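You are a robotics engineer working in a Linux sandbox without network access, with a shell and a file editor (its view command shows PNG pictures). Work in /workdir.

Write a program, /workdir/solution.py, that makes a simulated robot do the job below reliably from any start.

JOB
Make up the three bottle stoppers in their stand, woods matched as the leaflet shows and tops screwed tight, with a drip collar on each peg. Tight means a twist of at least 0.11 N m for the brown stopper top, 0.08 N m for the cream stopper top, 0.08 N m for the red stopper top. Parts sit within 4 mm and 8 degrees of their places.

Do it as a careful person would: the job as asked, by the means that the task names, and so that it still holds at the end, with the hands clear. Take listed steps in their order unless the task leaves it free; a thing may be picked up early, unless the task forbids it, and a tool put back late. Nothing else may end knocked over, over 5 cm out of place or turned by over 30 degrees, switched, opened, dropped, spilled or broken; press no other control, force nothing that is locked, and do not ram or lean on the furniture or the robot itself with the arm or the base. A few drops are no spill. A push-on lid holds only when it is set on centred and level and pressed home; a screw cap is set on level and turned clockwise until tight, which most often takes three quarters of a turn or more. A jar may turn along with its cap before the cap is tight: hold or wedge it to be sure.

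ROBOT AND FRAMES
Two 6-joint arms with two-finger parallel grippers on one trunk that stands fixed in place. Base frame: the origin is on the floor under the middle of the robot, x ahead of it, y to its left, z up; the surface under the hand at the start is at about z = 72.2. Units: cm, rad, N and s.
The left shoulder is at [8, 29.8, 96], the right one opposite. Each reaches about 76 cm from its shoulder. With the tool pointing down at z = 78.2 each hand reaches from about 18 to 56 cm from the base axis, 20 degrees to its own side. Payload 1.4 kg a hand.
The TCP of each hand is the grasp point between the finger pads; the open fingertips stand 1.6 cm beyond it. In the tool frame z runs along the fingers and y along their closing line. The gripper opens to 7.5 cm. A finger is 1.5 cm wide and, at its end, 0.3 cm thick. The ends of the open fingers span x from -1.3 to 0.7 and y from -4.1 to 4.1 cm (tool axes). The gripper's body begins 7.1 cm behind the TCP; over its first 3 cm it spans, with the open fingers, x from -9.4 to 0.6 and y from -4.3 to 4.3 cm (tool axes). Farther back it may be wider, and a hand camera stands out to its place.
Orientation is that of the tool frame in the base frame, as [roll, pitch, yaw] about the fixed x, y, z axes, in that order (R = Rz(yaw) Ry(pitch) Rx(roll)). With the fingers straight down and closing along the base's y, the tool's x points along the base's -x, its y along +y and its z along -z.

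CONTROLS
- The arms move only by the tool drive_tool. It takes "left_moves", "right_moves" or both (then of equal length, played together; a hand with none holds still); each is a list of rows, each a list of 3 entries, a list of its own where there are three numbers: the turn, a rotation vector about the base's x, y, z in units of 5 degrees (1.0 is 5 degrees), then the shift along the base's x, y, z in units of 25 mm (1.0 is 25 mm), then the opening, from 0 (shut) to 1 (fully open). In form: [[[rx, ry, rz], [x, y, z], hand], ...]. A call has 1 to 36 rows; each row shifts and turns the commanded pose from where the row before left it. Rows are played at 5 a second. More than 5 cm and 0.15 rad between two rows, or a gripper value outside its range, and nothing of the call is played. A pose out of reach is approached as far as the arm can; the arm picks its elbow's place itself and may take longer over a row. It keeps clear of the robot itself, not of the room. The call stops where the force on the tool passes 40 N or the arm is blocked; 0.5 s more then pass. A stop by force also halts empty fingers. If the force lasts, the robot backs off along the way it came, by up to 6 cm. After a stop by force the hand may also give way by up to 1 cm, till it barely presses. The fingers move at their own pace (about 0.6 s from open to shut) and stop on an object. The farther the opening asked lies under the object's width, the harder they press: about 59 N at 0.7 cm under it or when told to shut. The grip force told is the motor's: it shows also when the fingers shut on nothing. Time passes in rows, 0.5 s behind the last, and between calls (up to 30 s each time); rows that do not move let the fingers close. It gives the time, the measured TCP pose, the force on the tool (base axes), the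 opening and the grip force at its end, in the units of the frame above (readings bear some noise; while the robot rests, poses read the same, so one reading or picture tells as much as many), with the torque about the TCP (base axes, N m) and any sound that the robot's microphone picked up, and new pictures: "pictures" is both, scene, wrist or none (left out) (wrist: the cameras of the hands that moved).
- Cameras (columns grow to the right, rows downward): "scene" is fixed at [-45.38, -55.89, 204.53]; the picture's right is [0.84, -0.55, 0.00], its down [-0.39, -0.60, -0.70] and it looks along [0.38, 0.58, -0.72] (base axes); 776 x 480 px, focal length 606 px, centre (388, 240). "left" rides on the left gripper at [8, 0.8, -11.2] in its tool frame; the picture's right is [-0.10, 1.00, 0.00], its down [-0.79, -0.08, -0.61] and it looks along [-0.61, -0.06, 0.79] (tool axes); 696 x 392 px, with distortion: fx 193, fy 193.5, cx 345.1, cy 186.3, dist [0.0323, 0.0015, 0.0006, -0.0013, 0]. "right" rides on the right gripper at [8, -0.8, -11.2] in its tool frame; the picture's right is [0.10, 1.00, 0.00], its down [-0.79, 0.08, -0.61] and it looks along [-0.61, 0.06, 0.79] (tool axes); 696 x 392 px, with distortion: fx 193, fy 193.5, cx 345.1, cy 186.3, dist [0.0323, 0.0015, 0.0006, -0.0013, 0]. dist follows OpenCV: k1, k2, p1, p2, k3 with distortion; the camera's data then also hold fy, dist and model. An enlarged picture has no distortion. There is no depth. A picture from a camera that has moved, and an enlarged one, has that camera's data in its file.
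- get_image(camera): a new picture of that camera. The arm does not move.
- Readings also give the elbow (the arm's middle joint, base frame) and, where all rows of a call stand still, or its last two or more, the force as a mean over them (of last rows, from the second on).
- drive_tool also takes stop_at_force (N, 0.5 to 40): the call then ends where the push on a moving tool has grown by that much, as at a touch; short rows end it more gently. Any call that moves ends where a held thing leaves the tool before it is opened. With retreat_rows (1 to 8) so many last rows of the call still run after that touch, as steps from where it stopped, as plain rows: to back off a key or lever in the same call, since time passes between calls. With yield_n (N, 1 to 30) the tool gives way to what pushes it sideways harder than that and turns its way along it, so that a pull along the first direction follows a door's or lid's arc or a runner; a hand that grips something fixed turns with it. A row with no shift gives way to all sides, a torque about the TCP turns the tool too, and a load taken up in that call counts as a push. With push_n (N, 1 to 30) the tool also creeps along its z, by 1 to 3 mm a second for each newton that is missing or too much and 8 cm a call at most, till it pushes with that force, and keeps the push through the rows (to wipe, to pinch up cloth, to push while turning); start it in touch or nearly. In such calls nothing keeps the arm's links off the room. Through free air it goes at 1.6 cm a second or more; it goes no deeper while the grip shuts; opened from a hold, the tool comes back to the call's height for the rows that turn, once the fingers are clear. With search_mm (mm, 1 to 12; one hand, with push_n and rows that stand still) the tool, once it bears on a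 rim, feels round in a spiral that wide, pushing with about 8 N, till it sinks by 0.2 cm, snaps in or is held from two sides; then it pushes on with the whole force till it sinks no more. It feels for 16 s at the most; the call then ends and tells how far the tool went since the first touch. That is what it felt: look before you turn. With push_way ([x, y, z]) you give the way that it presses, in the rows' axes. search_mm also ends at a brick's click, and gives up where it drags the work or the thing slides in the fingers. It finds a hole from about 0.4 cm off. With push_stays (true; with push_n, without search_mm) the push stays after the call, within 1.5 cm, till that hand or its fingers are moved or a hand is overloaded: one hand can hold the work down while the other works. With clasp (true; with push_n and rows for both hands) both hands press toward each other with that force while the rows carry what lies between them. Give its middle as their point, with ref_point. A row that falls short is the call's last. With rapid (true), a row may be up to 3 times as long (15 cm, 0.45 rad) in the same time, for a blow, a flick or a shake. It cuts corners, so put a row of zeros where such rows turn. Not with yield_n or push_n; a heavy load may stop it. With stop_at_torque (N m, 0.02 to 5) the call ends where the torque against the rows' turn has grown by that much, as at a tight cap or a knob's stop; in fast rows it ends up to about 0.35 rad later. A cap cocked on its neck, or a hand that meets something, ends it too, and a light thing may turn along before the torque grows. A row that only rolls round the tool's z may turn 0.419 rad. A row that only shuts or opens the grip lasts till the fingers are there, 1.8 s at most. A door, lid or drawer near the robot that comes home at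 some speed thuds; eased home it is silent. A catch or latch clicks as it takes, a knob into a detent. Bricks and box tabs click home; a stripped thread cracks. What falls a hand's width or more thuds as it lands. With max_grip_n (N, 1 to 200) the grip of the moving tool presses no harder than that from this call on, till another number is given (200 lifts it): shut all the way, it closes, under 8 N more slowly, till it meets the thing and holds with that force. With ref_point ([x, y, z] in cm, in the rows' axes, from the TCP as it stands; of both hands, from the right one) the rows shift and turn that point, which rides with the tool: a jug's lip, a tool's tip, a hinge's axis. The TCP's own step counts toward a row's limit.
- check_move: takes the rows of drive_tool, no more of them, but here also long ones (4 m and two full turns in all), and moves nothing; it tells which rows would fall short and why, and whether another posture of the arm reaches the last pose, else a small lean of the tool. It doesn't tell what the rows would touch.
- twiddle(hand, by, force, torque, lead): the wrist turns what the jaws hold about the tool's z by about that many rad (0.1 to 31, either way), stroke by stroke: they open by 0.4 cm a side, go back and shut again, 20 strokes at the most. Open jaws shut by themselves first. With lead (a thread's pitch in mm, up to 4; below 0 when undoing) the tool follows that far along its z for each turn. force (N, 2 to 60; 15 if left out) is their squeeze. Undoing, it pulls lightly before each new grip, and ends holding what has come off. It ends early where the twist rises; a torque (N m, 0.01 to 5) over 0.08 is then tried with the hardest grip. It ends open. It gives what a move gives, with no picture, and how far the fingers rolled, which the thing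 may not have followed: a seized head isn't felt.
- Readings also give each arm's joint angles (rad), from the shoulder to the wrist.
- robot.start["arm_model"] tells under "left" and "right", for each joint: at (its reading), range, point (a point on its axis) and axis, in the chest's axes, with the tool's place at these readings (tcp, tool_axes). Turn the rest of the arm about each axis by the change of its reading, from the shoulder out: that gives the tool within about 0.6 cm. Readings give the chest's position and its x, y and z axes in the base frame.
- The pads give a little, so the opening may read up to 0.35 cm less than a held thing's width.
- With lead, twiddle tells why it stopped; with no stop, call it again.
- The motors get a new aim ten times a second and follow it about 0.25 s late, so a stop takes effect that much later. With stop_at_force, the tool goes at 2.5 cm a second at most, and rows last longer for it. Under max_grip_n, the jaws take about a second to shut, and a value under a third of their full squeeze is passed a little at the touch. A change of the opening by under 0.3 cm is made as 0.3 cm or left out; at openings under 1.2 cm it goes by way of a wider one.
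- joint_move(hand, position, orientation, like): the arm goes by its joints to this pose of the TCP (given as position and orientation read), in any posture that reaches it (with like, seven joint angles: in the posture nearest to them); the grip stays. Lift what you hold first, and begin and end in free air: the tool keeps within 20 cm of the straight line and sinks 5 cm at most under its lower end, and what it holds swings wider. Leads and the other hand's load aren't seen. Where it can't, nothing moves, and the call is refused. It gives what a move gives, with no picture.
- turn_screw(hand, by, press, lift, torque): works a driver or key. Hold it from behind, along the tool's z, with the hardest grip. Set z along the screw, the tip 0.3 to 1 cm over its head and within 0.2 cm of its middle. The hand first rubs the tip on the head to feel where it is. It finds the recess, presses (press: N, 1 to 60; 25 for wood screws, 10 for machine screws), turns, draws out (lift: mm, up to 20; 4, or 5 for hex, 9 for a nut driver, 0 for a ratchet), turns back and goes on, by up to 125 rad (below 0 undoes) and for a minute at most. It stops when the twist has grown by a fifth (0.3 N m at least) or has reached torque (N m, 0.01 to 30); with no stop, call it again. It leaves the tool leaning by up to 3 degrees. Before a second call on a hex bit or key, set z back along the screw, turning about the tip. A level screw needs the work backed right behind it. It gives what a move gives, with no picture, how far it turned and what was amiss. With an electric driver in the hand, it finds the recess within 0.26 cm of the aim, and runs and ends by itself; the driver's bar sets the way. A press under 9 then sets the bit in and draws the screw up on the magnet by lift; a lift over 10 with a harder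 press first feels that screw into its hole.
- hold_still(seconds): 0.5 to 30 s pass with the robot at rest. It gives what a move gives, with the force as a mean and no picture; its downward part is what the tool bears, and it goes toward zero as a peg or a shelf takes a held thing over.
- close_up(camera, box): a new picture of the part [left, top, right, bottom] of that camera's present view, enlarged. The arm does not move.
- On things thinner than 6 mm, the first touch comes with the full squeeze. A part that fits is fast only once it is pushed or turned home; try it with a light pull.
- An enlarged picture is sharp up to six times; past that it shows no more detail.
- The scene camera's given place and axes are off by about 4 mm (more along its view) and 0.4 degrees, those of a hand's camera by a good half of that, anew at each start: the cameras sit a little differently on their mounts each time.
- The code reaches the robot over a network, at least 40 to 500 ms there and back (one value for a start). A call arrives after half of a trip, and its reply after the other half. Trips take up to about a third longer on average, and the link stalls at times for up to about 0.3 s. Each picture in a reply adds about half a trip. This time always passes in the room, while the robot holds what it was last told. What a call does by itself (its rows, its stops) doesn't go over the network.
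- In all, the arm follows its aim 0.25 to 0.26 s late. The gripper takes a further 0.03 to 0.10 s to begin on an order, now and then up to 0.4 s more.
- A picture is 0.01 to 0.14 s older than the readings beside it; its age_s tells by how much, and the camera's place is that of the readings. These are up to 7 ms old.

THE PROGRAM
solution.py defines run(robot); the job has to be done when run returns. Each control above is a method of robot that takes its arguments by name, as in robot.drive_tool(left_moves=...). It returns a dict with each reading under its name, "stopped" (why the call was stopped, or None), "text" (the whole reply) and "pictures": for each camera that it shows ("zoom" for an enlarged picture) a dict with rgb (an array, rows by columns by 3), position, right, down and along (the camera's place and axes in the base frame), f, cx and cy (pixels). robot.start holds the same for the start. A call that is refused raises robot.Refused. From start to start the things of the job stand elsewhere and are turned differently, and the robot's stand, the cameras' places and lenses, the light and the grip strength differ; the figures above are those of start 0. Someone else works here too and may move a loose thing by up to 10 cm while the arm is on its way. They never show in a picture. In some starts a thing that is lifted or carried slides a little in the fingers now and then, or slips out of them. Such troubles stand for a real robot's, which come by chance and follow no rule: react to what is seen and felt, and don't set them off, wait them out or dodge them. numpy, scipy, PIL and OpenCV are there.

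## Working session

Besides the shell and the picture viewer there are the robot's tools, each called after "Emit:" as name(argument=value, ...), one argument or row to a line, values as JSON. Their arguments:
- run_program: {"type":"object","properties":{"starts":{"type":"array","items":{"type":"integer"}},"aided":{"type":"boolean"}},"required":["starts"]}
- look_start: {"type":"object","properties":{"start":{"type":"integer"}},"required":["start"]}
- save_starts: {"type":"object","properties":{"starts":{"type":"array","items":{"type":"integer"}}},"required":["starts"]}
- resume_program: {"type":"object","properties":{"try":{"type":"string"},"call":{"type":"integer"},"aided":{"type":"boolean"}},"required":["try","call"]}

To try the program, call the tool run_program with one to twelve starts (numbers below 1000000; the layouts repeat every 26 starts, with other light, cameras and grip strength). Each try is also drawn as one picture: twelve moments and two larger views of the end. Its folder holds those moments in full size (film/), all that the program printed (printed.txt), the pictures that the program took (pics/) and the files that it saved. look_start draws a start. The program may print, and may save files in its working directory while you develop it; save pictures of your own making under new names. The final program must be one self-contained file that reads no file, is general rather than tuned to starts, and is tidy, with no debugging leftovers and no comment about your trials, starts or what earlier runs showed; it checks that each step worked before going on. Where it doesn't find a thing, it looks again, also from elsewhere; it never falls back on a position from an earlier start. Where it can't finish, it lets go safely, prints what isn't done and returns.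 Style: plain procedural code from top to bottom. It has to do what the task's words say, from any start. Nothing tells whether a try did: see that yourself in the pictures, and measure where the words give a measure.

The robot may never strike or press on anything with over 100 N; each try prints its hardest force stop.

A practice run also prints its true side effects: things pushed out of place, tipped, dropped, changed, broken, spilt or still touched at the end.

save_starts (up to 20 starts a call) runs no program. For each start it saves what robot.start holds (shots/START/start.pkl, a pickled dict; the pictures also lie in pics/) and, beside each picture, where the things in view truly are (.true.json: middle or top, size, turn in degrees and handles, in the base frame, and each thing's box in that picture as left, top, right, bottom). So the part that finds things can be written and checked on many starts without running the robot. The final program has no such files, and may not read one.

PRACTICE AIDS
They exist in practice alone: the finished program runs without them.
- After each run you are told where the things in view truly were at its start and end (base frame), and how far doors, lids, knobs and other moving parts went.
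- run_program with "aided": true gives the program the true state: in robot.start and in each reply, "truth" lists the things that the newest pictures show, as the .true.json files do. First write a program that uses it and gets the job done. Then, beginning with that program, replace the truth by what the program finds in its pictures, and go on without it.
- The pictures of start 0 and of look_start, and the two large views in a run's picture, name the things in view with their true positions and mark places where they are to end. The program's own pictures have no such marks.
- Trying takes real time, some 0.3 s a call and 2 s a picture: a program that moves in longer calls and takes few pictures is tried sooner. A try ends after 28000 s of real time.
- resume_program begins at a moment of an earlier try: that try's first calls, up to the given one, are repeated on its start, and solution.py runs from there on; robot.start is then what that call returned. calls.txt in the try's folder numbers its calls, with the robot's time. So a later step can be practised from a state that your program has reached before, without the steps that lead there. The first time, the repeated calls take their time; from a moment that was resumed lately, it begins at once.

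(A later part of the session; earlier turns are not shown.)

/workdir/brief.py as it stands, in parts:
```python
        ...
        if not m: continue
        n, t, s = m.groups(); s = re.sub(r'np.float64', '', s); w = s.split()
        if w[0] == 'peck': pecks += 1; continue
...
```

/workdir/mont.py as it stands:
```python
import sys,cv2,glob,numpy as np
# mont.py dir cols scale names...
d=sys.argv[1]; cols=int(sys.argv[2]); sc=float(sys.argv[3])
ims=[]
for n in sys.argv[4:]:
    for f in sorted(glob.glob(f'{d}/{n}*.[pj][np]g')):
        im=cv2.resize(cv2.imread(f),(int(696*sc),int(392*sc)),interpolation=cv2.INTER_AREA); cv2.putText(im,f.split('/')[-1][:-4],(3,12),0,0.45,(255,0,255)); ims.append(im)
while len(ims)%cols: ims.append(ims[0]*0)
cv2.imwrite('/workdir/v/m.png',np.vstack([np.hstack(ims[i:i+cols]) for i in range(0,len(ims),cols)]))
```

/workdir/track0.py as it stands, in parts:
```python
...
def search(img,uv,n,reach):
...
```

Emit:
run_program(
  starts=[77,103,129,79,80,83,90,92,98,100],
)

```text
start 77: the program ran to its end; ended at 1078 s after 849 calls; force stops 0; side effects: none; picture: runs/044_start77/film.png
truly, at the start (base frame, cm): steel stopper cone middle [53.0, 30.3, 77.3], turned 102.0 degrees; cream spacer ring middle [69.3, 20.6, 73.8], turned -73.0 degrees; steel stopper cone middle [40.0, 36.5, 77.3], turned 11.0 degrees; red spacer ring middle [51.7, 35.2, 74.2], turned -154.0 degrees; steel stopper cone middle [63.5, 24.4, 77.3], turned 140.0 degrees; brown spacer ring middle [43.5, 27.5, 74.2], turned -10.0 degrees; wide drip collar middle [58.5, -32.8, 74.4], turned -69.0 degrees; wide drip collar middle [47.0, -40.9, 74.4], turned 80.0 degrees; brown stopper top middle [47.3, -26.0, 75.1], turned -123.0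 degrees; cream stopper top middle [72.0, -12.5, 73.8], turned 14.0 degrees; red stopper top middle [39.4, -11.4, 75.2], turned -170.0 degrees
truly, at the end (base frame, cm): steel stopper cone middle [58.4, -1.0, 77.7], turned 78.0 degrees; cream spacer ring middle [58.5, 4.8, 79.8], turned -6.0 degrees; steel stopper cone middle [58.4, -6.8, 77.7], turned -63.0 degrees; red spacer ring middle [58.4, -1.0, 79.8], turned -8.0 degrees; steel stopper cone middle [58.4, 4.8, 77.7], turned -169.0 degrees; brown spacer ring middle [58.4, -6.8, 79.8], turned -105.0 degrees; wide drip collar middle [58.5, 9.9, 78.6], turned -87.0 degrees; wide drip collar middle [58.4, -11.8, 78.6], turned -164.0 degrees; brown stopper top middle [58.4, 4.8, 82.8], turned 170.0 degrees; cream stopper top middle [58.4, -1.0, 83.0], turned -64.0 degrees; red stopper top middle [58.4, -6.8, 82.4], turned 125.0 degrees; plywood offcut middle [-9.8, 65.0, 74.9], turned 3.0 degrees
Trying again: the red collar does not sit at its place.
All three stoppers are made up and tight, and both collars are on their pegs.

start 103: the program ran to its end; ended at 1129 s after 843 calls; force stops 0; side effects: none; picture: runs/044_start103/film.png
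truly, at the start (base frame, cm): steel stopper cone middle [53.0, 30.3, 77.3], turned 102.0 degrees; cream spacer ring middle [69.3, 20.6, 73.8], turned -73.0 degrees; steel stopper cone middle [40.0, 36.5, 77.3], turned 11.0 degrees; red spacer ring middle [51.7, 35.2, 74.2], turned -154.0 degrees; steel stopper cone middle [63.5, 24.4, 77.3], turned 140.0 degrees; brown spacer ring middle [43.5, 27.5, 74.2], turned -10.0 degrees; wide drip collar middle [58.5, -32.8, 74.4], turned -69.0 degrees; wide drip collar middle [47.0, -40.9, 74.4], turned 80.0 degrees; brown stopper top middle [47.3, -26.0, 75.1], turned -123.0 degrees; cream stopper top middle [72.0, -12.5, 73.8], turned 14.0 degrees; red stopper top middle [39.4, -11.4, 75.2], turned -170.0 degrees; stopper parts board middle [52.5, -1.0, 74.8], turned -90.0 degrees; walnut stopper stand middle [58.5, -1.0, 76.7], turned -90.0 degrees
truly, at the end (base frame, cm): steel stopper cone middle [58.5, -1.0, 77.7], turned 56.0 degrees; cream spacer ring middle [58.5, 4.8, 79.8], turned -38.0 degrees; steel stopper cone middle [58.4, -6.8, 77.7], turned -34.0 degrees; red spacer ring middle [58.4, -1.0, 79.8], turned -4.0 degrees; steel stopper cone middle [58.5, 4.8, 77.7], turned -178.0 degrees; brown spacer ring middle [58.4, -6.8, 79.8], turned -144.0 degrees; wide drip collar middle [58.5, 9.9, 78.6], turned -149.0 degrees; wide drip collar middle [58.5, -11.9, 78.6], turned -150.0 degrees; brown stopper top middle [58.5, 4.8, 82.8], turned 163.0 degrees; cream stopper top middle [58.5, -1.0, 83.0], turned -65.0 degrees; red stopper top middle [58.4, -6.8, 82.4], turned 101.0 degrees; plywood offcut middle [-9.8, 65.0, 74.9], turned 3.0 degrees
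All three stoppers are made up and tight, and both collars are on their pegs.

start 129: the program ran to its end; ended at 1017 s after 669 calls; force stops 0; side effects: none; picture: runs/044_start129/film.png
truly, at the start (base frame, cm): steel stopper cone middle [53.0, 30.3, 77.3], turned 102.0 degrees; cream spacer ring middle [69.3, 20.6, 73.8], turned -73.0 degrees; steel stopper cone middle [40.0, 36.5, 77.3], turned 11.0 degrees; red spacer ring middle [51.7, 35.2, 74.2], turned -154.0 degrees; steel stopper cone middle [63.5, 24.4, 77.3], turned 140.0 degrees; brown spacer ring middle [43.5, 27.5, 74.2], turned -10.0 degrees; wide drip collar middle [58.5, -32.8, 74.4], turned -69.0 degrees; wide drip collar middle [47.0, -40.9, 74.4], turned 80.0 degrees; brown stopper top middle [47.3, -26.0, 75.1], turned -123.0 degrees; cream stopper top middle [72.0, -12.5, 73.8], turned 14.0 degrees; red stopper top middle [39.4, -11.4, 75.2], turned -170.0 degrees; stopper parts board middle [52.5, -1.0, 74.8], turned -90.0 degrees; walnut stopper stand middle [58.5, -1.0, 76.7], turned -90.0 degrees
truly, at the end (base frame, cm): steel stopper cone middle [58.5, -1.0, 77.7], turned 100.0 degrees; cream spacer ring middle [77.0, 18.1, 73.0], turned -73.0 degrees; steel stopper cone middle [58.5, -6.8, 77.7], turned -101.0 degrees; red spacer ring middle [58.6, -1.0, 79.8], turned 99.0 degrees; steel stopper cone middle [58.5, 4.8, 77.7], turned 140.0 degrees; brown spacer ring middle [58.5, -6.8, 79.8], turned -113.0 degrees; wide drip collar middle [58.5, -11.9, 78.6], turned -20.0 degrees; wide drip collar middle [58.6, 9.9, 78.6], turned 130.0 degrees; brown stopper top middle [47.0, -26.0, 75.1], turned -136.0 degrees; cream stopper top middle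 [58.5, -1.0, 83.0], turned -74.0 degrees; red stopper top middle [58.5, -6.8, 82.4], turned 120.0 degrees; plywood offcut middle [-9.8, 65.0, 74.9], turned 3.0 degrees
Trying again: the fingers did not close on the cream ring.
Trying again: no grasp was found for the cream ring.
Trying again: no grasp was found for the cream ring.
Trying again: no grasp was found for the cream ring.
Trying again: no grasp was found for the cream ring.
Trying again: no grasp was found for the cream ring.
Trying again: no grasp was found for the cream ring.
Not done: the left ring.

start 79: the program ran to its end; ended at 1126 s after 830 calls; force stops 0; side effects: none; picture: runs/044_start79/film.png
truly, at the start (base frame, cm): steel stopper cone middle [48.3, 36.5, 77.3], turned 18.0 degrees; steel stopper cone middle [60.6, 27.0, 77.3], turned 140.0 degrees; red spacer ring middle [57.5, 36.0, 74.2], turned 178.0 degrees; steel stopper cone middle [36.5, 20.0, 77.3], turned 3.0 degrees; brown spacer ring middle [36.9, 26.2, 74.2], turned 100.0 degrees; wide drip collar middle [32.6, -2.1, 74.4], turned -160.0 degrees; wide drip collar middle [62.1, -13.0, 74.4], turned 90.0 degrees; brown stopper top middle [55.3, -19.8, 75.1], turned -159.0 degrees; cream stopper top middle [44.2, 6.1, 75.1], turned 91.0 degrees; red stopper top middle [34.4, -29.6, 75.2], turned 3.0 degrees; stopper parts board middle [47.5, -1.0, 74.8], turned -90.0 degrees; walnut stopper stand middle [53.5, -1.0, 76.7], turned -90.0 degrees
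truly, at the end (base frame, cm): steel stopper cone middle [53.5, -6.8, 77.7], turned -146.0 degrees; cream spacer ring middle [53.6, 4.9, 79.8], turned 139.0 degrees; steel stopper cone middle [53.5, -0.9, 77.7], turned 169.0 degrees; red spacer ring middle [53.6, -0.9, 79.8], turned -30.0 degrees; steel stopper cone middle [53.5, 4.8, 77.7], turned 12.0 degrees; brown spacer ring middle [53.4, -6.9, 79.8], turned -100.0 degrees; wide drip collar middle [53.6, -11.9, 78.6], turned -129.0 degrees; wide drip collar middle [53.5, 9.8, 78.6], turned 154.0 degrees; brown stopper top middle [53.5, 4.8, 82.8], turned -163.0 degrees; cream stopper top middle [53.5, -0.9, 83.0], turned -131.0 degrees; red stopper top middle [53.5, -6.8, 82.4], turned 86.0 degrees
All three stoppers are made up and tight, and both collars are on their pegs.

start 80: the program ran to its end; ended at 966 s after 805 calls; force stops 0; side effects: none; picture: runs/044_start80/film.png
truly, at the start (base frame, cm): steel stopper cone middle [30.4, 22.8, 77.3], turned -42.0 degrees; cream spacer ring middle [37.8, 29.7, 74.2], turned -80.0 degrees; steel stopper cone middle [44.1, 37.2, 77.3], turned 25.0 degrees; red spacer ring middle [57.6, 20.4, 74.2], turned 48.0 degrees; steel stopper cone middle [50.1, 33.1, 77.3], turned 126.0 degrees; brown spacer ring middle [43.9, 24.9, 74.2], turned -14.0 degrees; wide drip collar middle [49.3, -41.7, 74.2], turned 159.0 degrees; wide drip collar middle [28.9, -31.2, 74.4], turned -2.0 degrees; brown stopper top middle [32.2, -16.6, 75.1], turned -25.0 degrees; cream stopper top middle [31.8, -23.3, 75.1], turned -4.0 degrees; red stopper top middle [43.9, -31.1, 75.2], turned -103.0 degrees; stopper parts board middle [42.5, -1.0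, 74.8], turned -90.0 degrees; walnut stopper stand middle [48.5, -1.0, 76.7], turned -90.0 degrees
truly, at the end (base frame, cm): steel stopper cone middle [48.4, 4.7, 77.7], turned 123.0 degrees; cream spacer ring middle [48.5, 4.8, 79.8], turned -90.0 degrees; steel stopper cone middle [48.5, -6.8, 77.7], turned -68.0 degrees; red spacer ring middle [48.6, -1.0, 79.8], turned 72.0 degrees; steel stopper cone middle [48.5, -1.0, 77.7], turned 32.0 degrees; brown spacer ring middle [48.5, -6.7, 79.8], turned -114.0 degrees; wide drip collar middle [48.5, 9.8, 78.6], turned -127.0 degrees; wide drip collar middle [48.5, -11.9, 78.6], turned 27.0 degrees; brown stopper top middle [48.4, 4.7, 82.8], turned -159.0 degrees; cream stopper top middle [48.5, -1.0, 83.0], turned -129.0 degrees; red stopper top middle [48.5, -6.8, 82.4], turned -103.0 degrees
Trying again: the red collar does not sit at its place.
All three stoppers are made up and tight, and both collars are on their pegs.

start 83: the program ran to its end; ended at 1016 s after 847 calls; force stops 0; side effects: none; picture: runs/044_start83/film.png
truly, at the start (base frame, cm): steel stopper cone middle [56.6, 18.6, 77.3], turned 104.0 degrees; cream spacer ring middle [38.9, 35.2, 74.2], turned 58.0 degrees; steel stopper cone middle [53.7, 35.0, 77.3], turned 63.0 degrees; red spacer ring middle [27.4, 34.8, 74.2], turned -54.0 degrees; steel stopper cone middle [42.9, 25.9, 77.3], turned 171.0 degrees; brown spacer ring middle [56.4, 23.9, 74.2], turned 175.0 degrees; wide drip collar middle [31.6, -39.4, 74.4], turned -85.0 degrees; wide drip collar middle [27.3, -8.8, 74.4], turned 179.0 degrees; brown stopper top middle [35.9, -3.2, 75.1], turned 10.0 degrees; cream stopper top middle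 [45.1, -33.0, 75.1], turned 113.0 degrees; red stopper top middle [56.6, -13.6, 75.2], turned 156.0 degrees
truly, at the end (base frame, cm): steel stopper cone middle [48.5, -6.9, 77.7], turned 72.0 degrees; cream spacer ring middle [48.5, 4.7, 79.8], turned 158.0 degrees; steel stopper cone middle [48.4, 4.7, 77.7], turned -136.0 degrees; red spacer ring middle [48.5, -1.1, 79.8], turned 29.0 degrees; steel stopper cone middle [48.4, -1.1, 77.7], turned -119.0 degrees; brown spacer ring middle [48.6, -6.8, 79.8], turned -65.0 degrees; wide drip collar middle [48.4, 9.8, 78.6], turned -6.0 degrees; wide drip collar middle [48.5, -12.0, 78.6], turned 59.0 degrees; brown stopper top middle [48.4, 4.7, 82.8], turned -162.0 degrees; cream stopper top middle [48.4, -1.1, 83.0], turned -165.0 degrees; red stopper top middle [48.5, -6.9, 82.4], turned 162.0 degrees
All three stoppers are made up and tight, and both collars are on their pegs.

start 90: the program ran to its end; ended at 1275 s after 876 calls; force stops 0; side effects: none; picture: runs/044_start90/film.png
truly, at the start (base frame, cm): steel stopper cone middle [46.6, 44.8, 77.3], turned -10.0 degrees; cream spacer ring middle [44.9, 35.0, 74.2], turned 80.0 degrees; steel stopper cone middle [56.4, 40.3, 77.3], turned 30.0 degrees; red spacer ring middle [54.3, 45.5, 74.2], turned -132.0 degrees; steel stopper cone middle [59.0, 34.8, 77.3], turned -18.0 degrees; brown spacer ring middle [50.0, 38.5, 74.2], turned 159.0 degrees; wide drip collar middle [49.6, -31.8, 74.1], turned -100.0 degrees; wide drip collar middle [64.3, -4.6, 74.1], turned -40.0 degrees; brown stopper top middle [49.7, -19.9, 75.1], turned 136.0 degrees; cream stopper top middle [38.3, 9.2, 75.1], turned 71.0 degrees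; red stopper top middle [58.4, -28.9, 75.2], turned 104.0 degrees
truly, at the end (base frame, cm): steel stopper cone middle [53.5, 9.0, 77.7], turned -49.0 degrees; cream spacer ring middle [53.6, 14.8, 79.8], turned 27.0 degrees; steel stopper cone middle [53.5, 3.2, 77.7], turned 59.0 degrees; red spacer ring middle [53.6, 9.0, 79.8], turned 5.0 degrees; steel stopper cone middle [53.6, 14.8, 77.7], turned 10.0 degrees; brown spacer ring middle [53.5, 3.2, 79.8], turned -116.0 degrees; wide drip collar middle [53.5, -1.9, 78.6], turned 103.0 degrees; wide drip collar middle [53.5, 19.9, 78.6], turned -150.0 degrees; brown stopper top middle [53.6, 14.8, 82.8], turned 8.0 degrees; cream stopper top middle [53.5, 9.0, 83.0], turned -138.0 degrees; red stopper top middle [53.5, 3.2, 82.4], turned 141.0 degrees
Trying again: the left arm was stopped: stopped in row 5 (left hand): the held thing left the tool; the commanded pose is now the measured one.
The red collar slipped out of the fingers.
All three stoppers are made up and tight, and both collars are on their pegs.

start 92: the program ran to its end; ended at 1203 s after 831 calls; force stops 0; side effects: none; picture: runs/044_start92/film.png
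truly, at the start (base frame, cm): steel stopper cone middle [49.0, 28.0, 77.3], turned 70.0 degrees; cream spacer ring middle [49.1, 22.6, 74.2], turned -108.0 degrees; steel stopper cone middle [36.6, 30.8, 77.3], turned -114.0 degrees; red spacer ring middle [58.1, 23.5, 74.2], turned -80.0 degrees; steel stopper cone middle [40.8, 20.5, 77.3], turned 32.0 degrees; brown spacer ring middle [34.8, 18.8, 74.2], turned 121.0 degrees; wide drip collar middle [36.1, -28.9, 74.4], turned 27.0 degrees; wide drip collar middle [32.0, -18.0, 74.4], turned -91.0 degrees; brown stopper top middle [66.5, -1.5, 73.9], turned -8.0 degrees; cream stopper top middle [51.0, -31.0, 75.1], turned -132.0 degrees; red stopper top middle [52.6, -39.0, 75.2], turned 66.0 degrees; stopper parts board middle [47.5, -6.0, 74.8], turned -90.0 degrees; walnut stopper stand middle [53.5, -6.0, 76.7], turned -90.0 degrees
truly, at the end (base frame, cm): steel stopper cone middle [53.6, -11.8, 77.7], turned 33.0 degrees; cream spacer ring middle [53.5, -0.2, 79.8], turned -119.0 degrees; steel stopper cone middle [53.5, -6.0, 77.7], turned -169.0 degrees; red spacer ring middle [53.5, -5.9, 79.8], turned 50.0 degrees; steel stopper cone middle [53.5, -0.2, 77.7], turned -161.0 degrees; brown spacer ring middle [53.6, -11.8, 79.8], turned -69.0 degrees; wide drip collar middle [53.5, 4.9, 78.6], turned 0.0 degrees; wide drip collar middle [53.5, -16.9, 78.6], turned 69.0 degrees; brown stopper top middle [53.5, -0.2, 82.8], turned -75.0 degrees; cream stopper top middle [53.5, -6.0, 83.0], turned 129.0 degrees; red stopper top middle [53.6, -11.8, 82.4], turned 94.0 degrees; plywood offcut middle [-14.8, 60.0, 74.9], turned 3.0 degrees
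All three stoppers are made up and tight, and both collars are on their pegs.

start 98: the program ran to its end; ended at 3103 s after 2500 calls; force stops 0; side effects: sp top1 on the floor; picture: runs/044_start98/film.png
truly, at the start (base frame, cm): steel stopper cone middle [32.7, 46.1, 77.3], turned 58.0 degrees; cream spacer ring middle [43.1, 37.3, 74.2], turned -35.0 degrees; steel stopper cone middle [28.0, 38.8, 77.3], turned -166.0 degrees; red spacer ring middle [49.3, 36.6, 74.2], turned 146.0 degrees; steel stopper cone middle [43.5, 47.9, 77.3], turned -147.0 degrees; brown spacer ring middle [57.8, 35.5, 74.2], turned -111.0 degrees; wide drip collar middle [49.3, -21.0, 74.4], turned -97.0 degrees; wide drip collar middle [37.3, -14.5, 74.4], turned 28.0 degrees; brown stopper top middle [53.3, -11.9, 75.1], turned 25.0 degrees; cream stopper top middle [63.6, 2.3, 73.8], turned 157.0 degrees; red stopper top middle [57.8, -4.6, 75.2], turned 16.0 degrees; stopper parts board middle [42.5, 9.0, 74.8], turned -90.0 degrees; walnut stopper stand middle [48.5, 9.0, 76.7], turned -90.0 degrees
truly, at the end (base frame, cm): steel stopper cone middle [48.5, 3.2, 77.7], turned -140.0 degrees; cream spacer ring middle [48.5, 14.8, 79.8], turned -33.0 degrees; steel stopper cone middle [48.5, 9.0, 77.7], turned -66.0 degrees; red spacer ring middle [48.4, 9.0, 79.8], turned -55.0 degrees; steel stopper cone middle [48.5, 14.8, 77.7], turned -37.0 degrees; brown spacer ring middle [48.5, 3.3, 79.8], turned -52.0 degrees; wide drip collar middle [48.5, 19.9, 78.6], turned -134.0 degrees; wide drip collar middle [48.5, -1.8, 78.6], turned 77.0 degrees; brown stopper top middle [48.5, 14.8, 82.8], turned -35.0 degrees; red stopper top middle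 [48.5, 3.2, 82.4], turned 14.0 degrees
Trying again: the cream top is not where it was.
Trying again: the cream top has not been found.
Trying again: the cream top has not been found.
Trying again: the cream top has not been found.
Trying again: the cream top has not been found.
Trying again: the cream top has not been found.
Trying again: the cream top has not been found.
Not done: the middle top.

start 100: the program ran to its end; ended at 1151 s after 851 calls; force stops 0; side effects: none; picture: runs/044_start100/film.png
truly, at the start (base frame, cm): steel stopper cone middle [32.3, 28.9, 77.3], turned 25.0 degrees; cream spacer ring middle [47.3, 39.0, 74.2], turned 23.0 degrees; steel stopper cone middle [48.1, 29.9, 77.3], turned -177.0 degrees; red spacer ring middle [36.2, 38.3, 74.2], turned -90.0 degrees; steel stopper cone middle [48.1, 23.1, 77.3], turned -95.0 degrees; brown spacer ring middle [39.5, 31.8, 74.2], turned -123.0 degrees; wide drip collar middle [38.7, -32.9, 74.4], turned -148.0 degrees; wide drip collar middle [41.9, 3.3, 74.4], turned -125.0 degrees; brown stopper top middle [45.6, -19.2, 75.1], turned 54.0 degrees; cream stopper top middle [34.1, -2.8, 75.1], turned -38.0 degrees; red stopper top middle [72.3, -20.8, 73.9], turned -96.0 degrees; stopper parts board middle [47.5, 4.0, 74.8], turned -90.0 degrees; walnut stopper stand middle [53.5, 4.0, 76.7], turned -90.0 degrees
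truly, at the end (base frame, cm): steel stopper cone middle [53.4, -1.9, 77.7], turned 5.0 degrees; cream spacer ring middle [53.5, 9.7, 79.8], turned -52.0 degrees; steel stopper cone middle [53.5, 3.9, 77.7], turned -110.0 degrees; red spacer ring middle [53.5, 3.9, 79.8], turned -24.0 degrees; steel stopper cone middle [53.4, 9.7, 77.7], turned -32.0 degrees; brown spacer ring middle [53.4, -1.9, 79.8], turned 76.0 degrees; wide drip collar middle [53.5, 14.8, 78.6], turned 121.0 degrees; wide drip collar middle [53.3, -6.9, 78.6], turned -76.0 degrees; brown stopper top middle [53.4, 9.7, 82.8], turned -81.0 degrees; cream stopper top middle [53.5, 3.9, 83.0], turned 166.0 degrees; red stopper top middle [53.4, -1.9, 82.4], turned 177.0 degrees
All three stoppers are made up and tight, and both collars are on their pegs.
```

```bash
cd /workdir && python brief.py 044 | sed 's/ L p1//g; s/ R p1//g' | grep "start129\|start98\|start77\|start80\|start90" | cut -c1-800; grep -n -B1 -A22 "STEP 1 left cream ring" runs/044_start129/log.txt | sed 's/np.float64//g' | cut -c1-180 | head -36
```

```text
== runs/044_start129 668 1010s | 106:r.stecon | 140:m.stecon | 171:l.stecon | 203:r.brorin | 234:m.redrin L(2.05) p1 | 265:l.crerin L(6.7) [!!273 fingers did not close on cream ring] | 301:l.crerin [!!301 no grasp was found for cream ring] | 301:l.crerin [!!301 no grasp was found for cream ring] | 301:l.crerin [!!301 no grasp was found for cream ring] | 301:l.crerin [!!301 no grasp was found for cream ring] | 301:l.crerin [!!301 no grasp was found for cream ring] | 301:l.crerin [!!301 no grasp was found for cream ring] | 301:r.redtop p1 | 424:m.cretop R(13.0) put L p1 | 575:l.redcol | 607:r.redcol
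== runs/044_start77 848 1073s | 107:r.stecon | 141:m.stecon | 173:l.stecon | 207:r.brorin | 242:m.redrin L p2 | 281:l.crerin L(6.44) p1 | 314:l.brotop p1 | 439:r.redtop p1 | 562:m.cretop R(13.8) put p1 | 718:l.redcol R(3.36) put [!!771 red collar does not sit at its place] | 784:r.redcol
== runs/044_start80 804 960s | 127:r.stecon | 159:m.stecon | 190:l.stecon | 221:r.brorin | 252:m.redrin | 283:l.crerin L p2 | 322:l.brotop R(2.4) p1 p1 | 448:m.cretop R p1 | 573:r.redtop p1 | 695:l.redcol R(2.67) p1 [!!726 red collar does not sit at its place] | 740:r.redcol
== runs/044_start90 875 1270s | 129:r.stecon | 161:m.stecon | 192:l.stecon | 223:r.brorin L p2 | 263:m.redrin | 294:l.crerin | 325:l.brotop R(3.09) put p1 | 470:m.cretop p1 | 591:r.redtop p1 | 712:l.redcol R(3.01) put L [!!747 left arm in row 5 (left hand): held thing left tool; commanded pose is now ] | 760:r.redcol | 792:l.redcol R(4.64) put
== runs/044_start98 2499 3096s | 135:r.stecon | 167:m.stecon | 199:l.stecon | 229:r.brorin | 260:m.redrin | 291:l.crerin | 322:l.brotop R(3.02) put L p3 p1 | 487:r.redtop R p4 p1 | 634:m.cretop L(10.93) <635 route 0.66> put <648 route 0.54> <657 hold_still {'seconds': 0.5}  heard: thud, thud> [!!659 cream top is not where it was] | 947:m.cretop [!!947 cream top has not been found] | 1126:m.cretop [!!1126 cream top has not been found] | 1307:m.cretop [!!1307 cream top has not been found] | 1459:m.cretop [!!1459 cream top has not been found] | 1632:m.cretop [!!1632 cream top has not been found] | 1819:m.cretop [!!1819 cream top has not been found] | 1993:r.redcol | 2027:l.redcol
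191-[265 362s]   rss 230 cpu 45
192:[265 362s] STEP 1 left cream ring
193-[265 362s] PLAN cream ring left 6.7 h-15 l42 c-10 opening 4.6 stations 350
194-[268 369s] sight left True 0.28 111 0.77 [ 0.04  0.06 -0.08  0.03 -0.08  0.24] 1.49
195-[269 369s] confirm cream ring [(0.43)] 42 moved [0.02 0.   0.  ] 
196-[271 372s]   steer 0.9 [-0.3  -0.08 -2.21] -> [-0.23 -0.07 -0.27]
197-[272 374s]   steer 0.1 [-0.23 -0.07 -1.07] -> [-0.05 -0.01  0.19]
198-[273 376s] gripped 0.0 of 3.1 waist [-0.28 -0.04  0.8 ]
199-[273 376s] TROUBLE the fingers did not close on the cream ring
200-[273 376s]   rss 230 cpu 47
201-[278 383s] sight left True 0.28 210 0.73 [-0.06  0.08 -0.01 -0.04  0.15  0.22] 1.49
202-[282 389s] sight left True 0.28 170 0.96 [-0.02  0.05 -0.02  0.02 -0.09  0.18] 0.74
203-[285 395s]   drift [-0.07  0.16 -0.16  0.01  0.08  0.06] q3 0.8
204-[287 396s] sight left True 0.28 275 0.77 [-0.03 -0.05 -0.04 -0.15  0.08 -0.08] 0.69
205-[288 396s]   rss 230 cpu 48
206-[291 401s] sight left True 0.28 214 0.76 [-0.02 -0.03 -0.02 -0.05  0.11  0.01] 0.33
207-[295 408s] sight left True 0.28 210 0.99 [-0.06  0.06  0.01  0.11 -0.08  0.18] 1.06
208-[300 413s] sight left True 0.28 158 0.97 [-0.09 -0.17 -0.03 -0.07 -0.14 -0.01] 2.75
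209-[301 413s]     cand cream ring [24.75 19.17 -0.42] 1.12 0.35 True
210-[301 413s] found cream ring [24.75 19.17 -0.42] axis [-0.02  0.01  1.  ] merit 0.35
211-[301 413s]   rss 230 cpu 49
212:[301 413s] STEP 1 left cream ring
213-[301 413s] TROUBLE no grasp was found for the cream ring
214-[301 413s]   rss 230 cpu 51
215-[301 413s]   rss 230 cpu 51
216:[301 413s] STEP 1 left cream ring
217-[301 413s] TROUBLE no grasp was found for the cream ring
218-[301 413s]   rss 230 cpu 53
219-[301 413s]   rss 230 cpu 53
220:[301 413s] STEP 1 left cream ring
221-[301 413s] TROUBLE no grasp was found for the cream ring
222-[301 413s]   rss 230 cpu 55
223-[301 413s]   rss 230 cpu 55
224:[301 413s] STEP 1 left cream ring
225-[301 413s] TROUBLE no grasp was found for the cream ring
226-[301 413s]   rss 230 cpu 57
```

```bash
cd /workdir && grep -n -A34 "STEP 2 middle cream top" runs/044_start98/log.txt | sed 's/np.float64//g' | cut -c1-180 | head -36; for s in 77 80; do grep -B8 "TROUBLE" runs/044_start$s/log.txt | sed 's/np.float64//g' | cut -c1-160; done
```

```text
410:[634 776s] STEP 2 middle cream top
411-[634 776s] PLAN cream top left 10.93 h58 l22 c-28 opening 4.94 stations 325
412-[635 784s]   route left 0.66 0.5 [(8.799752260033692), (0.8696445083480571)]
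413-[639 797s] sight left False 0.29 69 0.55 [-0.03 -0.03 -0.01  0.06 -0.11 -0.21] 0.75
414-[640 797s] confirm cream top [(0.83), (0.39)] 79 moved [-0.12  0.1  -0.02] 
415-[642 800s]   steer 0.9 [ 0.12  0.12 -1.75] -> [-0.09  0.02 -0.32]
416-[643 801s]   steer 0.1 [-0.09  0.02 -1.12] -> [-0.08  0.11 -0.08]
417-[644 802s] gripped 3.13 of 3.44 waist [0.02 0.45 1.26]
418-[647 804s] sight left False 0.29 71 0.6 [-0.03 -0.03 -0.11  0.06 -0.05 -0.19] 1.28
419-[648 804s] hold cream top 0.73 83 slid [0.21 0.07 0.12] [ 2.5  -0.35  4.63]  ray [ 0.68  0.45 -0.58]
420-[648 804s] seating inf h-28 l118 detour 4.49
421-[648 804s] PUT DOWN cream top h-119 l29 c-18 [-11.28   2.52   1.7 ]
422-[648 804s]   route left 0.54 0.52 [(0.7881440784501379), (1.2103307633867115)]
423-[653 825s]   steer 0.3 [ 0.02  0.03 -0.62] -> [-0.04  0.09  0.03]
424-[654 826s]   steer -0.1 [-0.04  0.09 -0.37] -> [-0.06  0.08 -0.07]
425-[657 829s]   call hold_still {'seconds': 0.5}  heard: thud, thud
426-[658 829s] sight left True 0.29 74 0.79 [-0.   -0.04 -0.02 -0.22 -0.37 -0.09] 2.35
427-[659 829s] confirm cream top [(0.05), (0.05)] 75 moved [-0.71  0.06  0.13] 
428-[659 829s] TROUBLE the cream top is not where it was
429-[659 829s]   rss 254 cpu 82
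430-[663 835s] sight left True 0.28 114 0.64 [-0.03  0.01 -0.07 -0.19 -0.32  0.17] 2.3
431-[667 839s] sight left True 0.29 281 0.84 [ 0.01 -0.01  0.08  0.14 -0.18 -0.26] 1.71
432-[671 842s] sight left True 0.28 283 0.78 [-0.11 -0.01 -0.01  0.05 -0.05 -0.1 ] 1.04
433-[672 842s]   rss 255 cpu 82
434-[675 846s] sight left True 0.28 206 0.74 [-0.07 -0.02  0.1  -0.06  0.06 -0.02] 1.17
435-[679 849s] sight left True 0.28 244 0.91 [-0.    0.01 -0.03 -0.02 -0.14 -0.  ] 0.32
436-[683 854s] sight left True 0.28 181 0.83 [-0.02  0.03  0.01  0.06 -0.2   0.05] 0.64
437-[684 854s]   rss 255 cpu 83
438-[688 862s] sight right True 0.29 83 0.99 [-0.04  0.01 -0.   -0.09  0.04 -0.11] 0.36
439-[692 865s] sight right True 0.29 74 1.0 [-0.06  0.03 -0.09 -0.    0.11  0.01] 1.02
440-[696 871s] sight right False 0.28 36 0.95 [-0.03  0.05 -0.03  0.13  0.14  0.12] 0.89
441-[697 871s]   rss 255 cpu 84
442-[700 876s] sight right False 0.28 37 1.0 [-0.03  0.02 -0.04  0.06  0.11  0.09] 0.47
443-[704 880s] sight right True 0.28 259 0.76 [-0.01  0.06 -0.02  0.06  0.2   0.01] 0.8
444-[709 885s] sight right True 0.28 87 1.0 [ 0.05 -0.12  0.07  0.1   0.07 -0.23] 2.11
--
[763 982s]   steer 0.9 [-0.32 -0.21 -0.51] -> [-0.01  0.07  0.07]
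[764 983s]   steer 0.5 [-0.01  0.07 -0.33] -> [-0.11  0.07 -0.26]
[764 983s] peck 0 from [ 0.01 -0.02  0.76]
[765 984s]    at [ 0.1  -0.04 -1.13]
[766 986s]   home [ 0.13 -0.12 -2.35] -0.05
[770 989s]   by board 0.47 0.44
[770 989s] sight left True 0.28 172 0.62 [0.07 0.36 0.   0.01 0.26 0.27] 10.89
[771 989s] SEATED? red collar left [(0.51), (0.5), (0.5), (0.12), (0.2)] 115 [ 0.07 -0.53  0.04] 0.18 
[771 989s] TROUBLE the red collar does not sit at its place
[717 874s]   entry 0.6 56 [ 0.03 -0.08  0.06] nominal [-0.06 -0.08  0.07]
[718 876s]   steer 0.9 [-0.04 -0.12 -0.61] -> [-0.01 -0.04  0.06]
[719 876s]   steer 0.5 [-0.01 -0.04 -0.34] -> [-0.01  0.03  0.11]
[719 876s] peck 0 from [-0.14 -0.03  0.39]
[720 878s]    at [ 0.01 -0.04 -0.95]
[721 879s]   home [ 0.07 -0.02 -2.33] -0.03
[725 882s] sight right True 0.28 151 0.72 [ 0.07 -0.01  0.01 -0.05  0.2   0.12] 1.03
[726 882s] SEATED? red collar left [(0.44), (0.47), (0.41), (0.13), (0.67)] 100 [-0.19  0.32  2.32] 6.23 
[726 882s] TROUBLE the red collar does not sit at its place
```

```bash
cd /workdir && cat > t32.py <<'E'
import glob, re, numpy as np, sys
rows = []
for f in sorted(glob.glob('runs/0[3-9][0-9]_*/log.txt')):
    if f[5:8] < sys.argv[1]: continue
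    L = open(f).read().replace('np.float64', '').splitlines()
    for i, l in enumerate(L):
        m = re.search(r'\[(\d+) .*PUT DOWN (.*top|.*cone|.*stopper) (h.*) \[(.*)\]', l)
        if not m: continue
        p = np.array(m.group(4).split(), float); res = ''
        steer = ''
        for k in L[i+1:i+120]:
            if 'steer -0.1' in k and not res: steer = k.split('->')[1]
            c = re.search(r'confirm .* \[(.*)\] \d+ moved \[([^\]]*)\]', k)
            if c and not res:
                sh = max(float(x) for x in re.findall(r'[\d.]+', c.group(1))); res = 'sh %.2f mv %.1f' % (sh, np.linalg.norm(np.array(c.group(2).split(), float)[:2]))
                lost = 'TROUBLE' in L[L.index(k) + 1]
                if not lost:
                    nx = [x for x in L[L.index(k) + 1:L.index(k) + 12] if 'confirm' in x or 'TROUBLE' in x]
                    for x in nx[:2]:
                        c2 = re.search(r'moved \[([^\]]*)\]', x)
                        if c2: res += ' then %.1f' % np.linalg.norm(np.array(c2.group(1).split(), float)[:2])
                        elif 'not where' in x: res += ' LOST LATER'; lost = True
                    if not lost: break
            c = re.search(r'found \w+ ' + m.group(2) + r' \[([^\]]*)\]', k)
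            if c and res: res += ' FOUND at %s' % np.round(np.array(c.group(1).split(), float) - p, 1)[:2]; break
        else: res += ' GONE?'
        rows.append((m.group(2), round(p[2], 1), f[5:-8].replace('_start', '/'), m.group(1), m.group(3), np.round(p[:2]).astype(int).tolist(), steer, res))
for r in sorted(rows): print(*r)
E
python t32.py 033
```

```text
brown top 1.9 033/4 284 h67 l20 [-11, -3]  [ 0.08 -0.04  0.08] sh 0.80 mv 0.2 then 0.1
brown top 1.9 033/9 252 h24 l20 c-3 [-11, 11]  [ 0.06 -0.03 -0.16] sh 0.72 mv 0.6 then 0.2
brown top 1.9 035/18 286 h61 l21 c2 [-11, -21]  [-0.06 -0.03  0.08] sh 0.75 mv 0.5 then 0.0
brown top 1.9 035/21 252 h129 l-16 [-11, 7]  [-0.04 -0.06  0.  ] sh 0.72 mv 0.4 then 0.3
brown top 1.9 039/26 517 h-124 l22 c-6 [-11, -1]  [ 0.03 -0.02 -0.04] sh 0.62 mv 0.5 then 0.1
brown top 1.9 039/27 259 h67 l26 [-11, -11]  [ 0.05 -0.05  0.05] sh 0.76 mv 0.4 then 0.0
brown top 1.9 039/40 549 h72 l50 c-20 [-11, 33]  [-0.   -0.13  0.04] sh 0.70 mv 0.2 then 0.1
brown top 1.9 039/42 274 h-133 l-39 c-13 [-11, -35]  [ 0.01 -0.1  -0.22] sh 0.67 mv 0.3 then 0.2
brown top 1.9 040/61 314 h27 l23 c-2 [-11, 11]  [-0.09 -0.05 -0.06] sh 0.18 mv 1.6 FOUND at [ 1.7 -1.7]
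brown top 1.9 043/66 588 h73 l47 c-20 [-11, -1]  [-0.08 -0.   -0.06] sh 0.73 mv 0.7 then 0.2
brown top 1.9 043/68 317 h-90 l-40 c-3 [-11, -35]  [-0.    0.04 -0.13] sh 0.70 mv 0.1 then 0.3
brown top 1.9 043/70 320 h61 l21 c2 [-11, -21]  [0.08 0.04 0.07] sh 0.79 mv 0.6 then 0.1
brown top 1.9 043/73 308 h131 l-14 [-11, 5]  [-0.07 -0.11 -0.05] sh 0.68 mv 0.5 then 0.2
brown top 1.9 044/79 317 h65 l27 [-11, -11]  [-0.03 -0.07 -0.06] sh 0.73 mv 0.3 then 0.1
brown top 1.9 044/92 591 h72 l50 c-20 [-11, 33]  [-0.01 -0.05 -0.1 ] sh 0.73 mv 1.2 then 0.2
brown top 2.2 033/10 520 h-42 l-18 c5 [-11, 11]  [-0.02  0.02 -0.2 ] sh 0.63 mv 0.5 then 0.1
brown top 2.2 033/7 287 h152 l-37 [-3, 7]  [-0.05 -0.02 -0.03] sh 0.78 mv 0.1 then 0.1
brown top 2.2 035/11 255 h128 l-37 [-11, -15]  [-0.04  0.06 -0.02] sh 0.89 mv 0.0 then 0.2
brown top 2.2 035/22 262 h-97 l-32 [-11, -21]  [ 0.03  0.03 -0.03] sh 0.80 mv 0.0 then 0.1
brown top 2.2 038/12 271 h-79 l-34 [-11, -15]  [-0.05  0.06  0.03] sh 0.88 mv 0.2 then 0.0
brown top 2.2 039/38 283 h-79 l-31 c-4 [-11, -15]  [-0.03  0.04 -0.03] sh 0.90 mv 0.2 then 0.1
brown top 2.2 039/46 260 h-58 l-29 [-11, -7]  [-0.07 -0.05 -0.05] sh 0.78 mv 0.3 then 0.0 LOST LATER FOUND at [6.6 0.6]
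brown top 2.2 040/52 507 h64 l-40 [-11, -3]  [ 0.12 -0.04 -0.05] sh 0.85 mv 0.4 then 0.2
brown top 2.2 040/59 319 h150 l-37 [-3, 5]  [ 0.03  0.05 -0.1 ] sh 0.87 mv 0.2 then 0.1
brown top 2.2 040/63 312 h123 l-33 c-3 [-11, -15]  [-0.02 -0.06  0.02] sh 0.88 mv 0.1 then 0.2
brown top 2.2 043/72 318 h-58 l-37 c4 [-11, -7]  [-0.07  0.03 -0.03] sh 0.88 mv 0.1 then 0.1
brown top 2.2 043/74 309 h-87 l-39 [-11, -21]  [-0.07  0.06 -0.01] sh 0.79 mv 0.2 then 0.1
brown top 2.2 044/100 315 h-92 l-29 [-11, -21]  [-0.08  0.04 -0.14] sh 0.72 mv 0.3 then 0.1
brown top 2.2 044/90 338 h-79 l-34 [-11, -15]  [ 0.04 -0.07 -0.01] sh 0.87 mv 0.1 then 0.1
brown top 2.2 044/98 335 h-58 l-35 c3 [-11, -7]  [ 0.02  0.01 -0.06] sh 0.89 mv 0.2 then 0.2
cream top 1.7 033/4 525 h-76 l13 [-11, -34]  [ 0.1   0.01 -0.05] sh 0.90 mv 0.2 then 0.2
cream top 1.7 035/11 386 h-75 l5 [-11, -8]  [-0.    0.03 -0.12] sh 0.83 mv 0.1 then 0.2
cream top 1.7 035/12 578 h-17 l33 c5 [-11, 2]  [-0.13 -0.03 -0.05] sh 0.68 mv 1.2 then 0.1
cream top 1.7 035/15 378 h60 l14 [-11, -35]  [-0.09 -0.09 -0.07] sh 0.83 mv 0.3 then 0.3
cream top 1.7 035/19 372 h120 l34 c-8 [-11, 11]  [ 0.07 -0.03  0.02] sh 0.79 mv 0.4 then 0.1
cream top 1.7 035/21 380 h-60 l-23 [-11, 7]  [-0.08 -0.02 -0.11] sh 0.92 mv 0.1 then 0.2
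cream top 1.7 039/26 800 h61 l10 c-10 [-11, -1]  [-0.06 -0.05 -0.01] sh 0.17 mv 1.5 FOUND at [ 1.3 -0.7]
cream top 1.7 039/27 389 h-30 l35 c10 [-11, -15]  [-0.01  0.09 -0.05] sh 0.75 mv 0.2 then 0.2
cream top 1.7 039/31 388 h-105 l-6 [-11, -24]  [-0.01  0.02 -0.01] sh 0.88 mv 0.2 then 0.2
cream top 1.7 039/40 289 h-60 l4 c-3 [-11, -1]  [-0.04  0.11  0.01] sh 0.90 mv 0.1 then 0.3
cream top 1.7 039/42 402 h75 l-29 c10 [-11, -36]  [-0.04  0.    0.01] sh 0.90 mv 0.8 then 0.1
cream top 1.7 039/43 287 h31 l29 [-11, 7]  [ 0.05  0.04 -0.02] sh 0.78 mv 0.1 then 0.1
cream top 1.7 039/46 530 h53 l41 c-7 [-11, -7]  [ 0.04 -0.06 -0.04] sh 0.14 mv 0.3 FOUND at [-1.3  0.8]
cream top 1.7 039/51 489 h-16 l52 [-11, -28]  [-0.08  0.04 -0.11] sh 0.73 mv 0.3 then 0.1
cream top 1.7 040/52 348 h60 l41 [-11, -1]  [-0.02  0.02 -0.07] sh 0.65 mv 0.0 then 0.1
cream top 1.7 040/56 609 h-76 l20 c-10 [-11, -34]  [ 0.09 -0.02  0.08] sh 0.87 mv 0.2 then 0.1
cream top 1.7 040/63 454 h-45 l10 [-11, -11]  [-0.01  0.05 -0.31] sh 0.84 mv 0.0 then 0.1
cream top 1.7 043/66 328 h45 l4 [-11, -35]  [-0.07 -0.02 -0.03] sh 0.90 mv 0.0 then 0.2
cream top 1.7 043/67 472 h60 l13 [-11, -35]  [-0.05  0.05 -0.14] sh 0.84 mv 0.4 then 0.4 LOST LATER FOUND at [ 0.1 -0.5]
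cream top 1.7 043/68 641 h-120 l-18 [-11, 1]  [ 0.17 -0.05 -0.04] sh 0.87 mv 0.1 then 0.2
cream top 1.7 043/70 463 h121 l-10 [-11, -19]  [-0.07  0.   -0.  ] sh 0.34 mv 1.7 FOUND at [1.4 0.7]
cream top 1.7 043/71 445 h120 l33 [-11, 11]  [-0.03 -0.11 -0.12] sh 0.72 mv 1.4 then 0.2
cream top 1.7 043/72 590 h49 l33 c3 [-11, -7]  [ 0.05 -0.06 -0.05] sh 0.05 mv 0.0 FOUND at [ 1.6 -0.9]
cream top 1.7 043/73 454 h-60 l-28 [-11, 7]  [ 0.03 -0.12 -0.01] sh 0.91 mv 0.1 then 0.2
cream top 1.7 043/75 320 h-90 l9 [-11, -32]  [-0.06 -0.04 -0.04] sh 0.90 mv 0.1 then 0.2
cream top 1.7 044/100 459 h-90 l34 [-11, -20]  [ 0.05  0.05 -0.17] sh 0.81 mv 0.9 then 0.2
cream top 1.7 044/103 569 h-1 l52 [-11, -28]  [ 0.11  0.06 -0.  ] sh 0.84 mv 0.3 then 0.2
cream top 1.7 044/129 436 h-15 l46 [-11, -1]  [ 0.03  0.05 -0.09] sh 0.50 mv 0.3 then 0.1 then 0.1
cream top 1.7 044/77 574 h-1 l49 c-2 [-11, -28]  [-0.05  0.01 -0.07] sh 0.86 mv 0.2 then 0.1
cream top 1.7 044/79 464 h-30 l34 c10 [-11, -15]  [-0.02  0.03 -0.07] sh 0.75 mv 0.2 then 0.2
cream top 1.7 044/83 480 h-106 l-6 [-11, -24]  [-0.    0.04 -0.06] sh 0.88 mv 0.2 then 0.2
cream top 1.7 044/92 323 h-59 l-1 [-11, -1]  [-0.07 -0.12 -0.03] sh 0.89 mv 0.2 then 0.1
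cream top 1.7 044/98 648 h-119 l29 c-18 [-11, 3]  [-0.06  0.08 -0.07] sh 0.05 mv 0.7 GONE?
cream top 2.4 033/7 422 h-120 l-37 [-11, 11]  [ 0.03  0.05 -0.27] sh 0.93 mv 0.1 then 0.2
cream top 2.4 033/8 503 h70 l-39 [-11, 33]  [-0.06 -0.03 -0.22] sh 0.95 mv 0.1 then 0.2
cream top 2.4 035/13 416 h-148 l-35 [-11, 11]  [-0.05  0.02 -0.18] sh 0.87 mv 0.2 then 0.3
cream top 2.4 035/23 291 h140 l-38 [-11, -15]  [-0.06 -0.01  0.05] sh 0.93 mv 0.1 then 0.4
cream top 2.4 039/26 829 h70 l-38 [-11, 33]  [-0.01 -0.02 -0.23] sh 0.93 mv 0.0 then 0.2
cream top 2.4 040/55 469 h60 l-40 [-11, 35]  [ 0.   -0.   -0.02] sh 0.91 mv 0.1 then 0.0
cream top 2.4 040/59 461 h60 l-39 [-11, 35]  [-0.08  0.08 -0.44] sh 0.96 mv 0.2 then 0.1
cream top 2.4 040/65 480 h-150 l-36 [-11, 5]  [-0.07 -0.06 -0.02] sh 0.88 mv 0.1 then 0.1
cream top 2.4 043/67 633 h-130 l-45 [-11, -35]  [ 0.06 -0.09  0.17] sh 0.96 mv 0.2 then 0.1
cream top 2.4 043/69 345 h149 l-37 [-7, -1]  [ 0.06 -0.07 -0.07] sh 0.91 mv 0.1 then 0.3 LOST LATER FOUND at [1.9 8.4]
loose brown stopper 1.6 035/12 474 h75 l-20 [-10, 13]  [-0.03  0.05  0.07] sh 0.55 mv 0.3 then 0.2
red top 1.7 035/23 521 h58 l-10 [-11, -35]  [-0.03 -0.04  0.06] sh 0.39 mv 0.2 FOUND at [-0.2 -0.4]
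red top 1.7 043/74 587 h-44 l47 [-11, -21]  [ 0.01  0.09 -0.13] sh 0.66 mv 0.5 then 0.1
red top 1.7 043/75 594 h58 l-10 [-11, -35]  [-0.    0.03 -0.03] sh 0.71 mv 0.1 then 0.0
red top 1.8 035/22 517 h152 l-37 c15 [-11, -11]  [-0.06  0.05 -0.31] sh 0.64 mv 0.2 then 0.1
red top 1.8 044/100 604 h-90 l-39 [-11, -21]  [-0.04 -0.09 -0.2 ] sh 0.87 mv 0.2 then 0.2
steel cone 1.2 035/24 146 h-106 l29 c-2 [-11, 12]  [-0.03 -0.05  0.08] sh 0.51 mv 0.1 then 0.1
steel cone 1.2 039/26 332 h-59 l18 c-3 [-11, 34]  [-0.08 -0.13 -0.12] sh 0.56 mv 0.3 then 0.2
steel cone 1.2 039/43 149 h54 l37 [-11, 4]  [-0.01  0.02 -0.02] sh 0.57 mv 0.2 then 0.1
steel cone 1.2 040/55 200 h74 l29 [-1, 34]  [ 0.04 -0.05 -0.02] sh 0.53 mv 0.1 then 0.1
steel cone 1.2 040/62 176 h-61 l43 [-11, 12]  [ 0.03 -0.09 -0.02] sh 0.57 mv 0.1 then 0.1
steel cone 1.2 043/69 190 h82 l40 c-11 [-11, 34]  sh 0.41 mv 0.1
steel cone 1.2 043/76 191 h-105 l29 [-11, 12]  [ 0.08 -0.07  0.07] sh 0.49 mv 0.1 then 0.2 then 0.1
steel cone 1.3 033/10 167 h89 l27 [9, 34]  [-0.15 -0.08 -0.08] sh 0.41 mv 0.5 then 0.1
steel cone 1.3 033/3 166 h75 l13 [-1, 34]  [ 0.02 -0.08 -0.02] sh 0.23 mv 0.5 GONE?
```

```bash
cd /workdir && export OMP_NUM_THREADS=1 && grep -n "found cream ring" runs/044_start129/log.txt runs/044_start77/log.txt runs/044_start103/log.txt | cut -c1-150; for s in 77 103; do grep -A9 "STEP 1 left cream ring" runs/044_start$s/log.txt | sed 's/np.float64//g' | cut -c1-150 | grep -v sight; done; ls runs/044_start129 | grep "^[sz]02[5-9]"; ls runs/044_start98 | grep "^[szk]06"; python mont.py runs/044_start129 2 0.8 z0269 && cp v/m.png v/m1.png; python mont.py runs/044_start98 3 0.7 z0640 z0648 z0659; python - <<'E'
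import cv2, numpy as np
a=cv2.imread('/workdir/v/m1.png')[:, :556]; b=cv2.imread('/workdir/v/m.png')
a=cv2.resize(a,(487,274)); im=np.vstack([np.hstack([a,b[:,:487]]), b[:,487:487*3]])
cv2.imwrite('/workdir/v/m.png', im)
E
```

```text
runs/044_start129/log.txt:39:[106 153s] found cream ring [16.99 21.56  0.28] axis [ 0.58 -0.    0.81] merit 0.07
runs/044_start129/log.txt:210:[301 413s] found cream ring [24.75 19.17 -0.42] axis [-0.02  0.01  1.  ] merit 0.35
runs/044_start77/log.txt:39:[107 126s] found cream ring [16.79 21.57  0.51] axis [ 0.58 -0.    0.81] merit 0.11
runs/044_start103/log.txt:42:[116 148s] found cream ring [16.92 21.61  0.48] axis [0.58 0.   0.82] merit 0.24
[281 312s] STEP 1 left cream ring
[281 312s] PLAN cream ring left 6.44 h-15 l40 c-10 opening 4.6 stations 350
[285 318s] confirm cream ring [(0.62)] 42 moved [ 0.03 -0.01  0.03] 
[287 321s]   steer 0.9 [-0.17 -0.07 -2.12] -> [-0.14 -0.05 -0.01]
[288 322s]   steer 0.1 [-0.14 -0.05 -0.81] -> [-0.09  0.06  0.02]
[289 323s] gripped 3.1 of 3.1 waist [-0.15 -0.01  0.9 ]
[293 326s] hold cream ring 0.81 62 slid [-0.02  0.08 -0.03] [-0.03  0.14  0.09]  ray [ 0.88 -0.36 -0.33]
[293 326s] seating 3.72 h-18 l73 detour 4.21
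[273 323s] STEP 1 left cream ring
[273 323s] PLAN cream ring left 6.49 h-15 l40 c-10 opening 4.6 stations 350
[277 331s] confirm cream ring [(0.68)] 62 moved [ 0.01 -0.02  0.01] 
[279 334s]   steer 0.9 [ 0.06  0.01 -2.04] -> [-0.14 -0.05 -0.07]
[280 334s]   steer 0.1 [-0.14 -0.05 -0.87] -> [-0.11 -0.03 -0.2 ]
[281 336s] gripped 3.08 of 3.1 waist [0.09 0.04 1.08]
[285 338s] hold cream ring 0.77 62 slid [-0.15  0.04  0.01] [-0.06 -0.64  0.18]  ray [ 0.87 -0.35 -0.35]
[285 338s] seating 1.78 h-18 l73 detour 4.21
s0265_red_ring.pkl
s0273_trouble.pkl
s0288_missing.pkl
z0250_hold.jpg
z0251_entry.jpg
z0255_hold.jpg
z0256_entry.jpg
z0265_seated.jpg
z0269_confirm.jpg
k0615_hold.pkl
k0619_hold.pkl
k0624_hold.pkl
k0634_seat.pkl
k0648_hold.pkl
s0634_red_top.pkl
s0659_trouble.pkl
s0672_missing.pkl
s0684_missing.pkl
s0697_missing.pkl
z0615_hold.jpg
z0619_hold.jpg
z0620_entry.jpg
z0624_hold.jpg
z0625_entry.jpg
z0634_seated.jpg
z0640_confirm.jpg
z0648_hold.jpg
z0659_confirm.jpg
```

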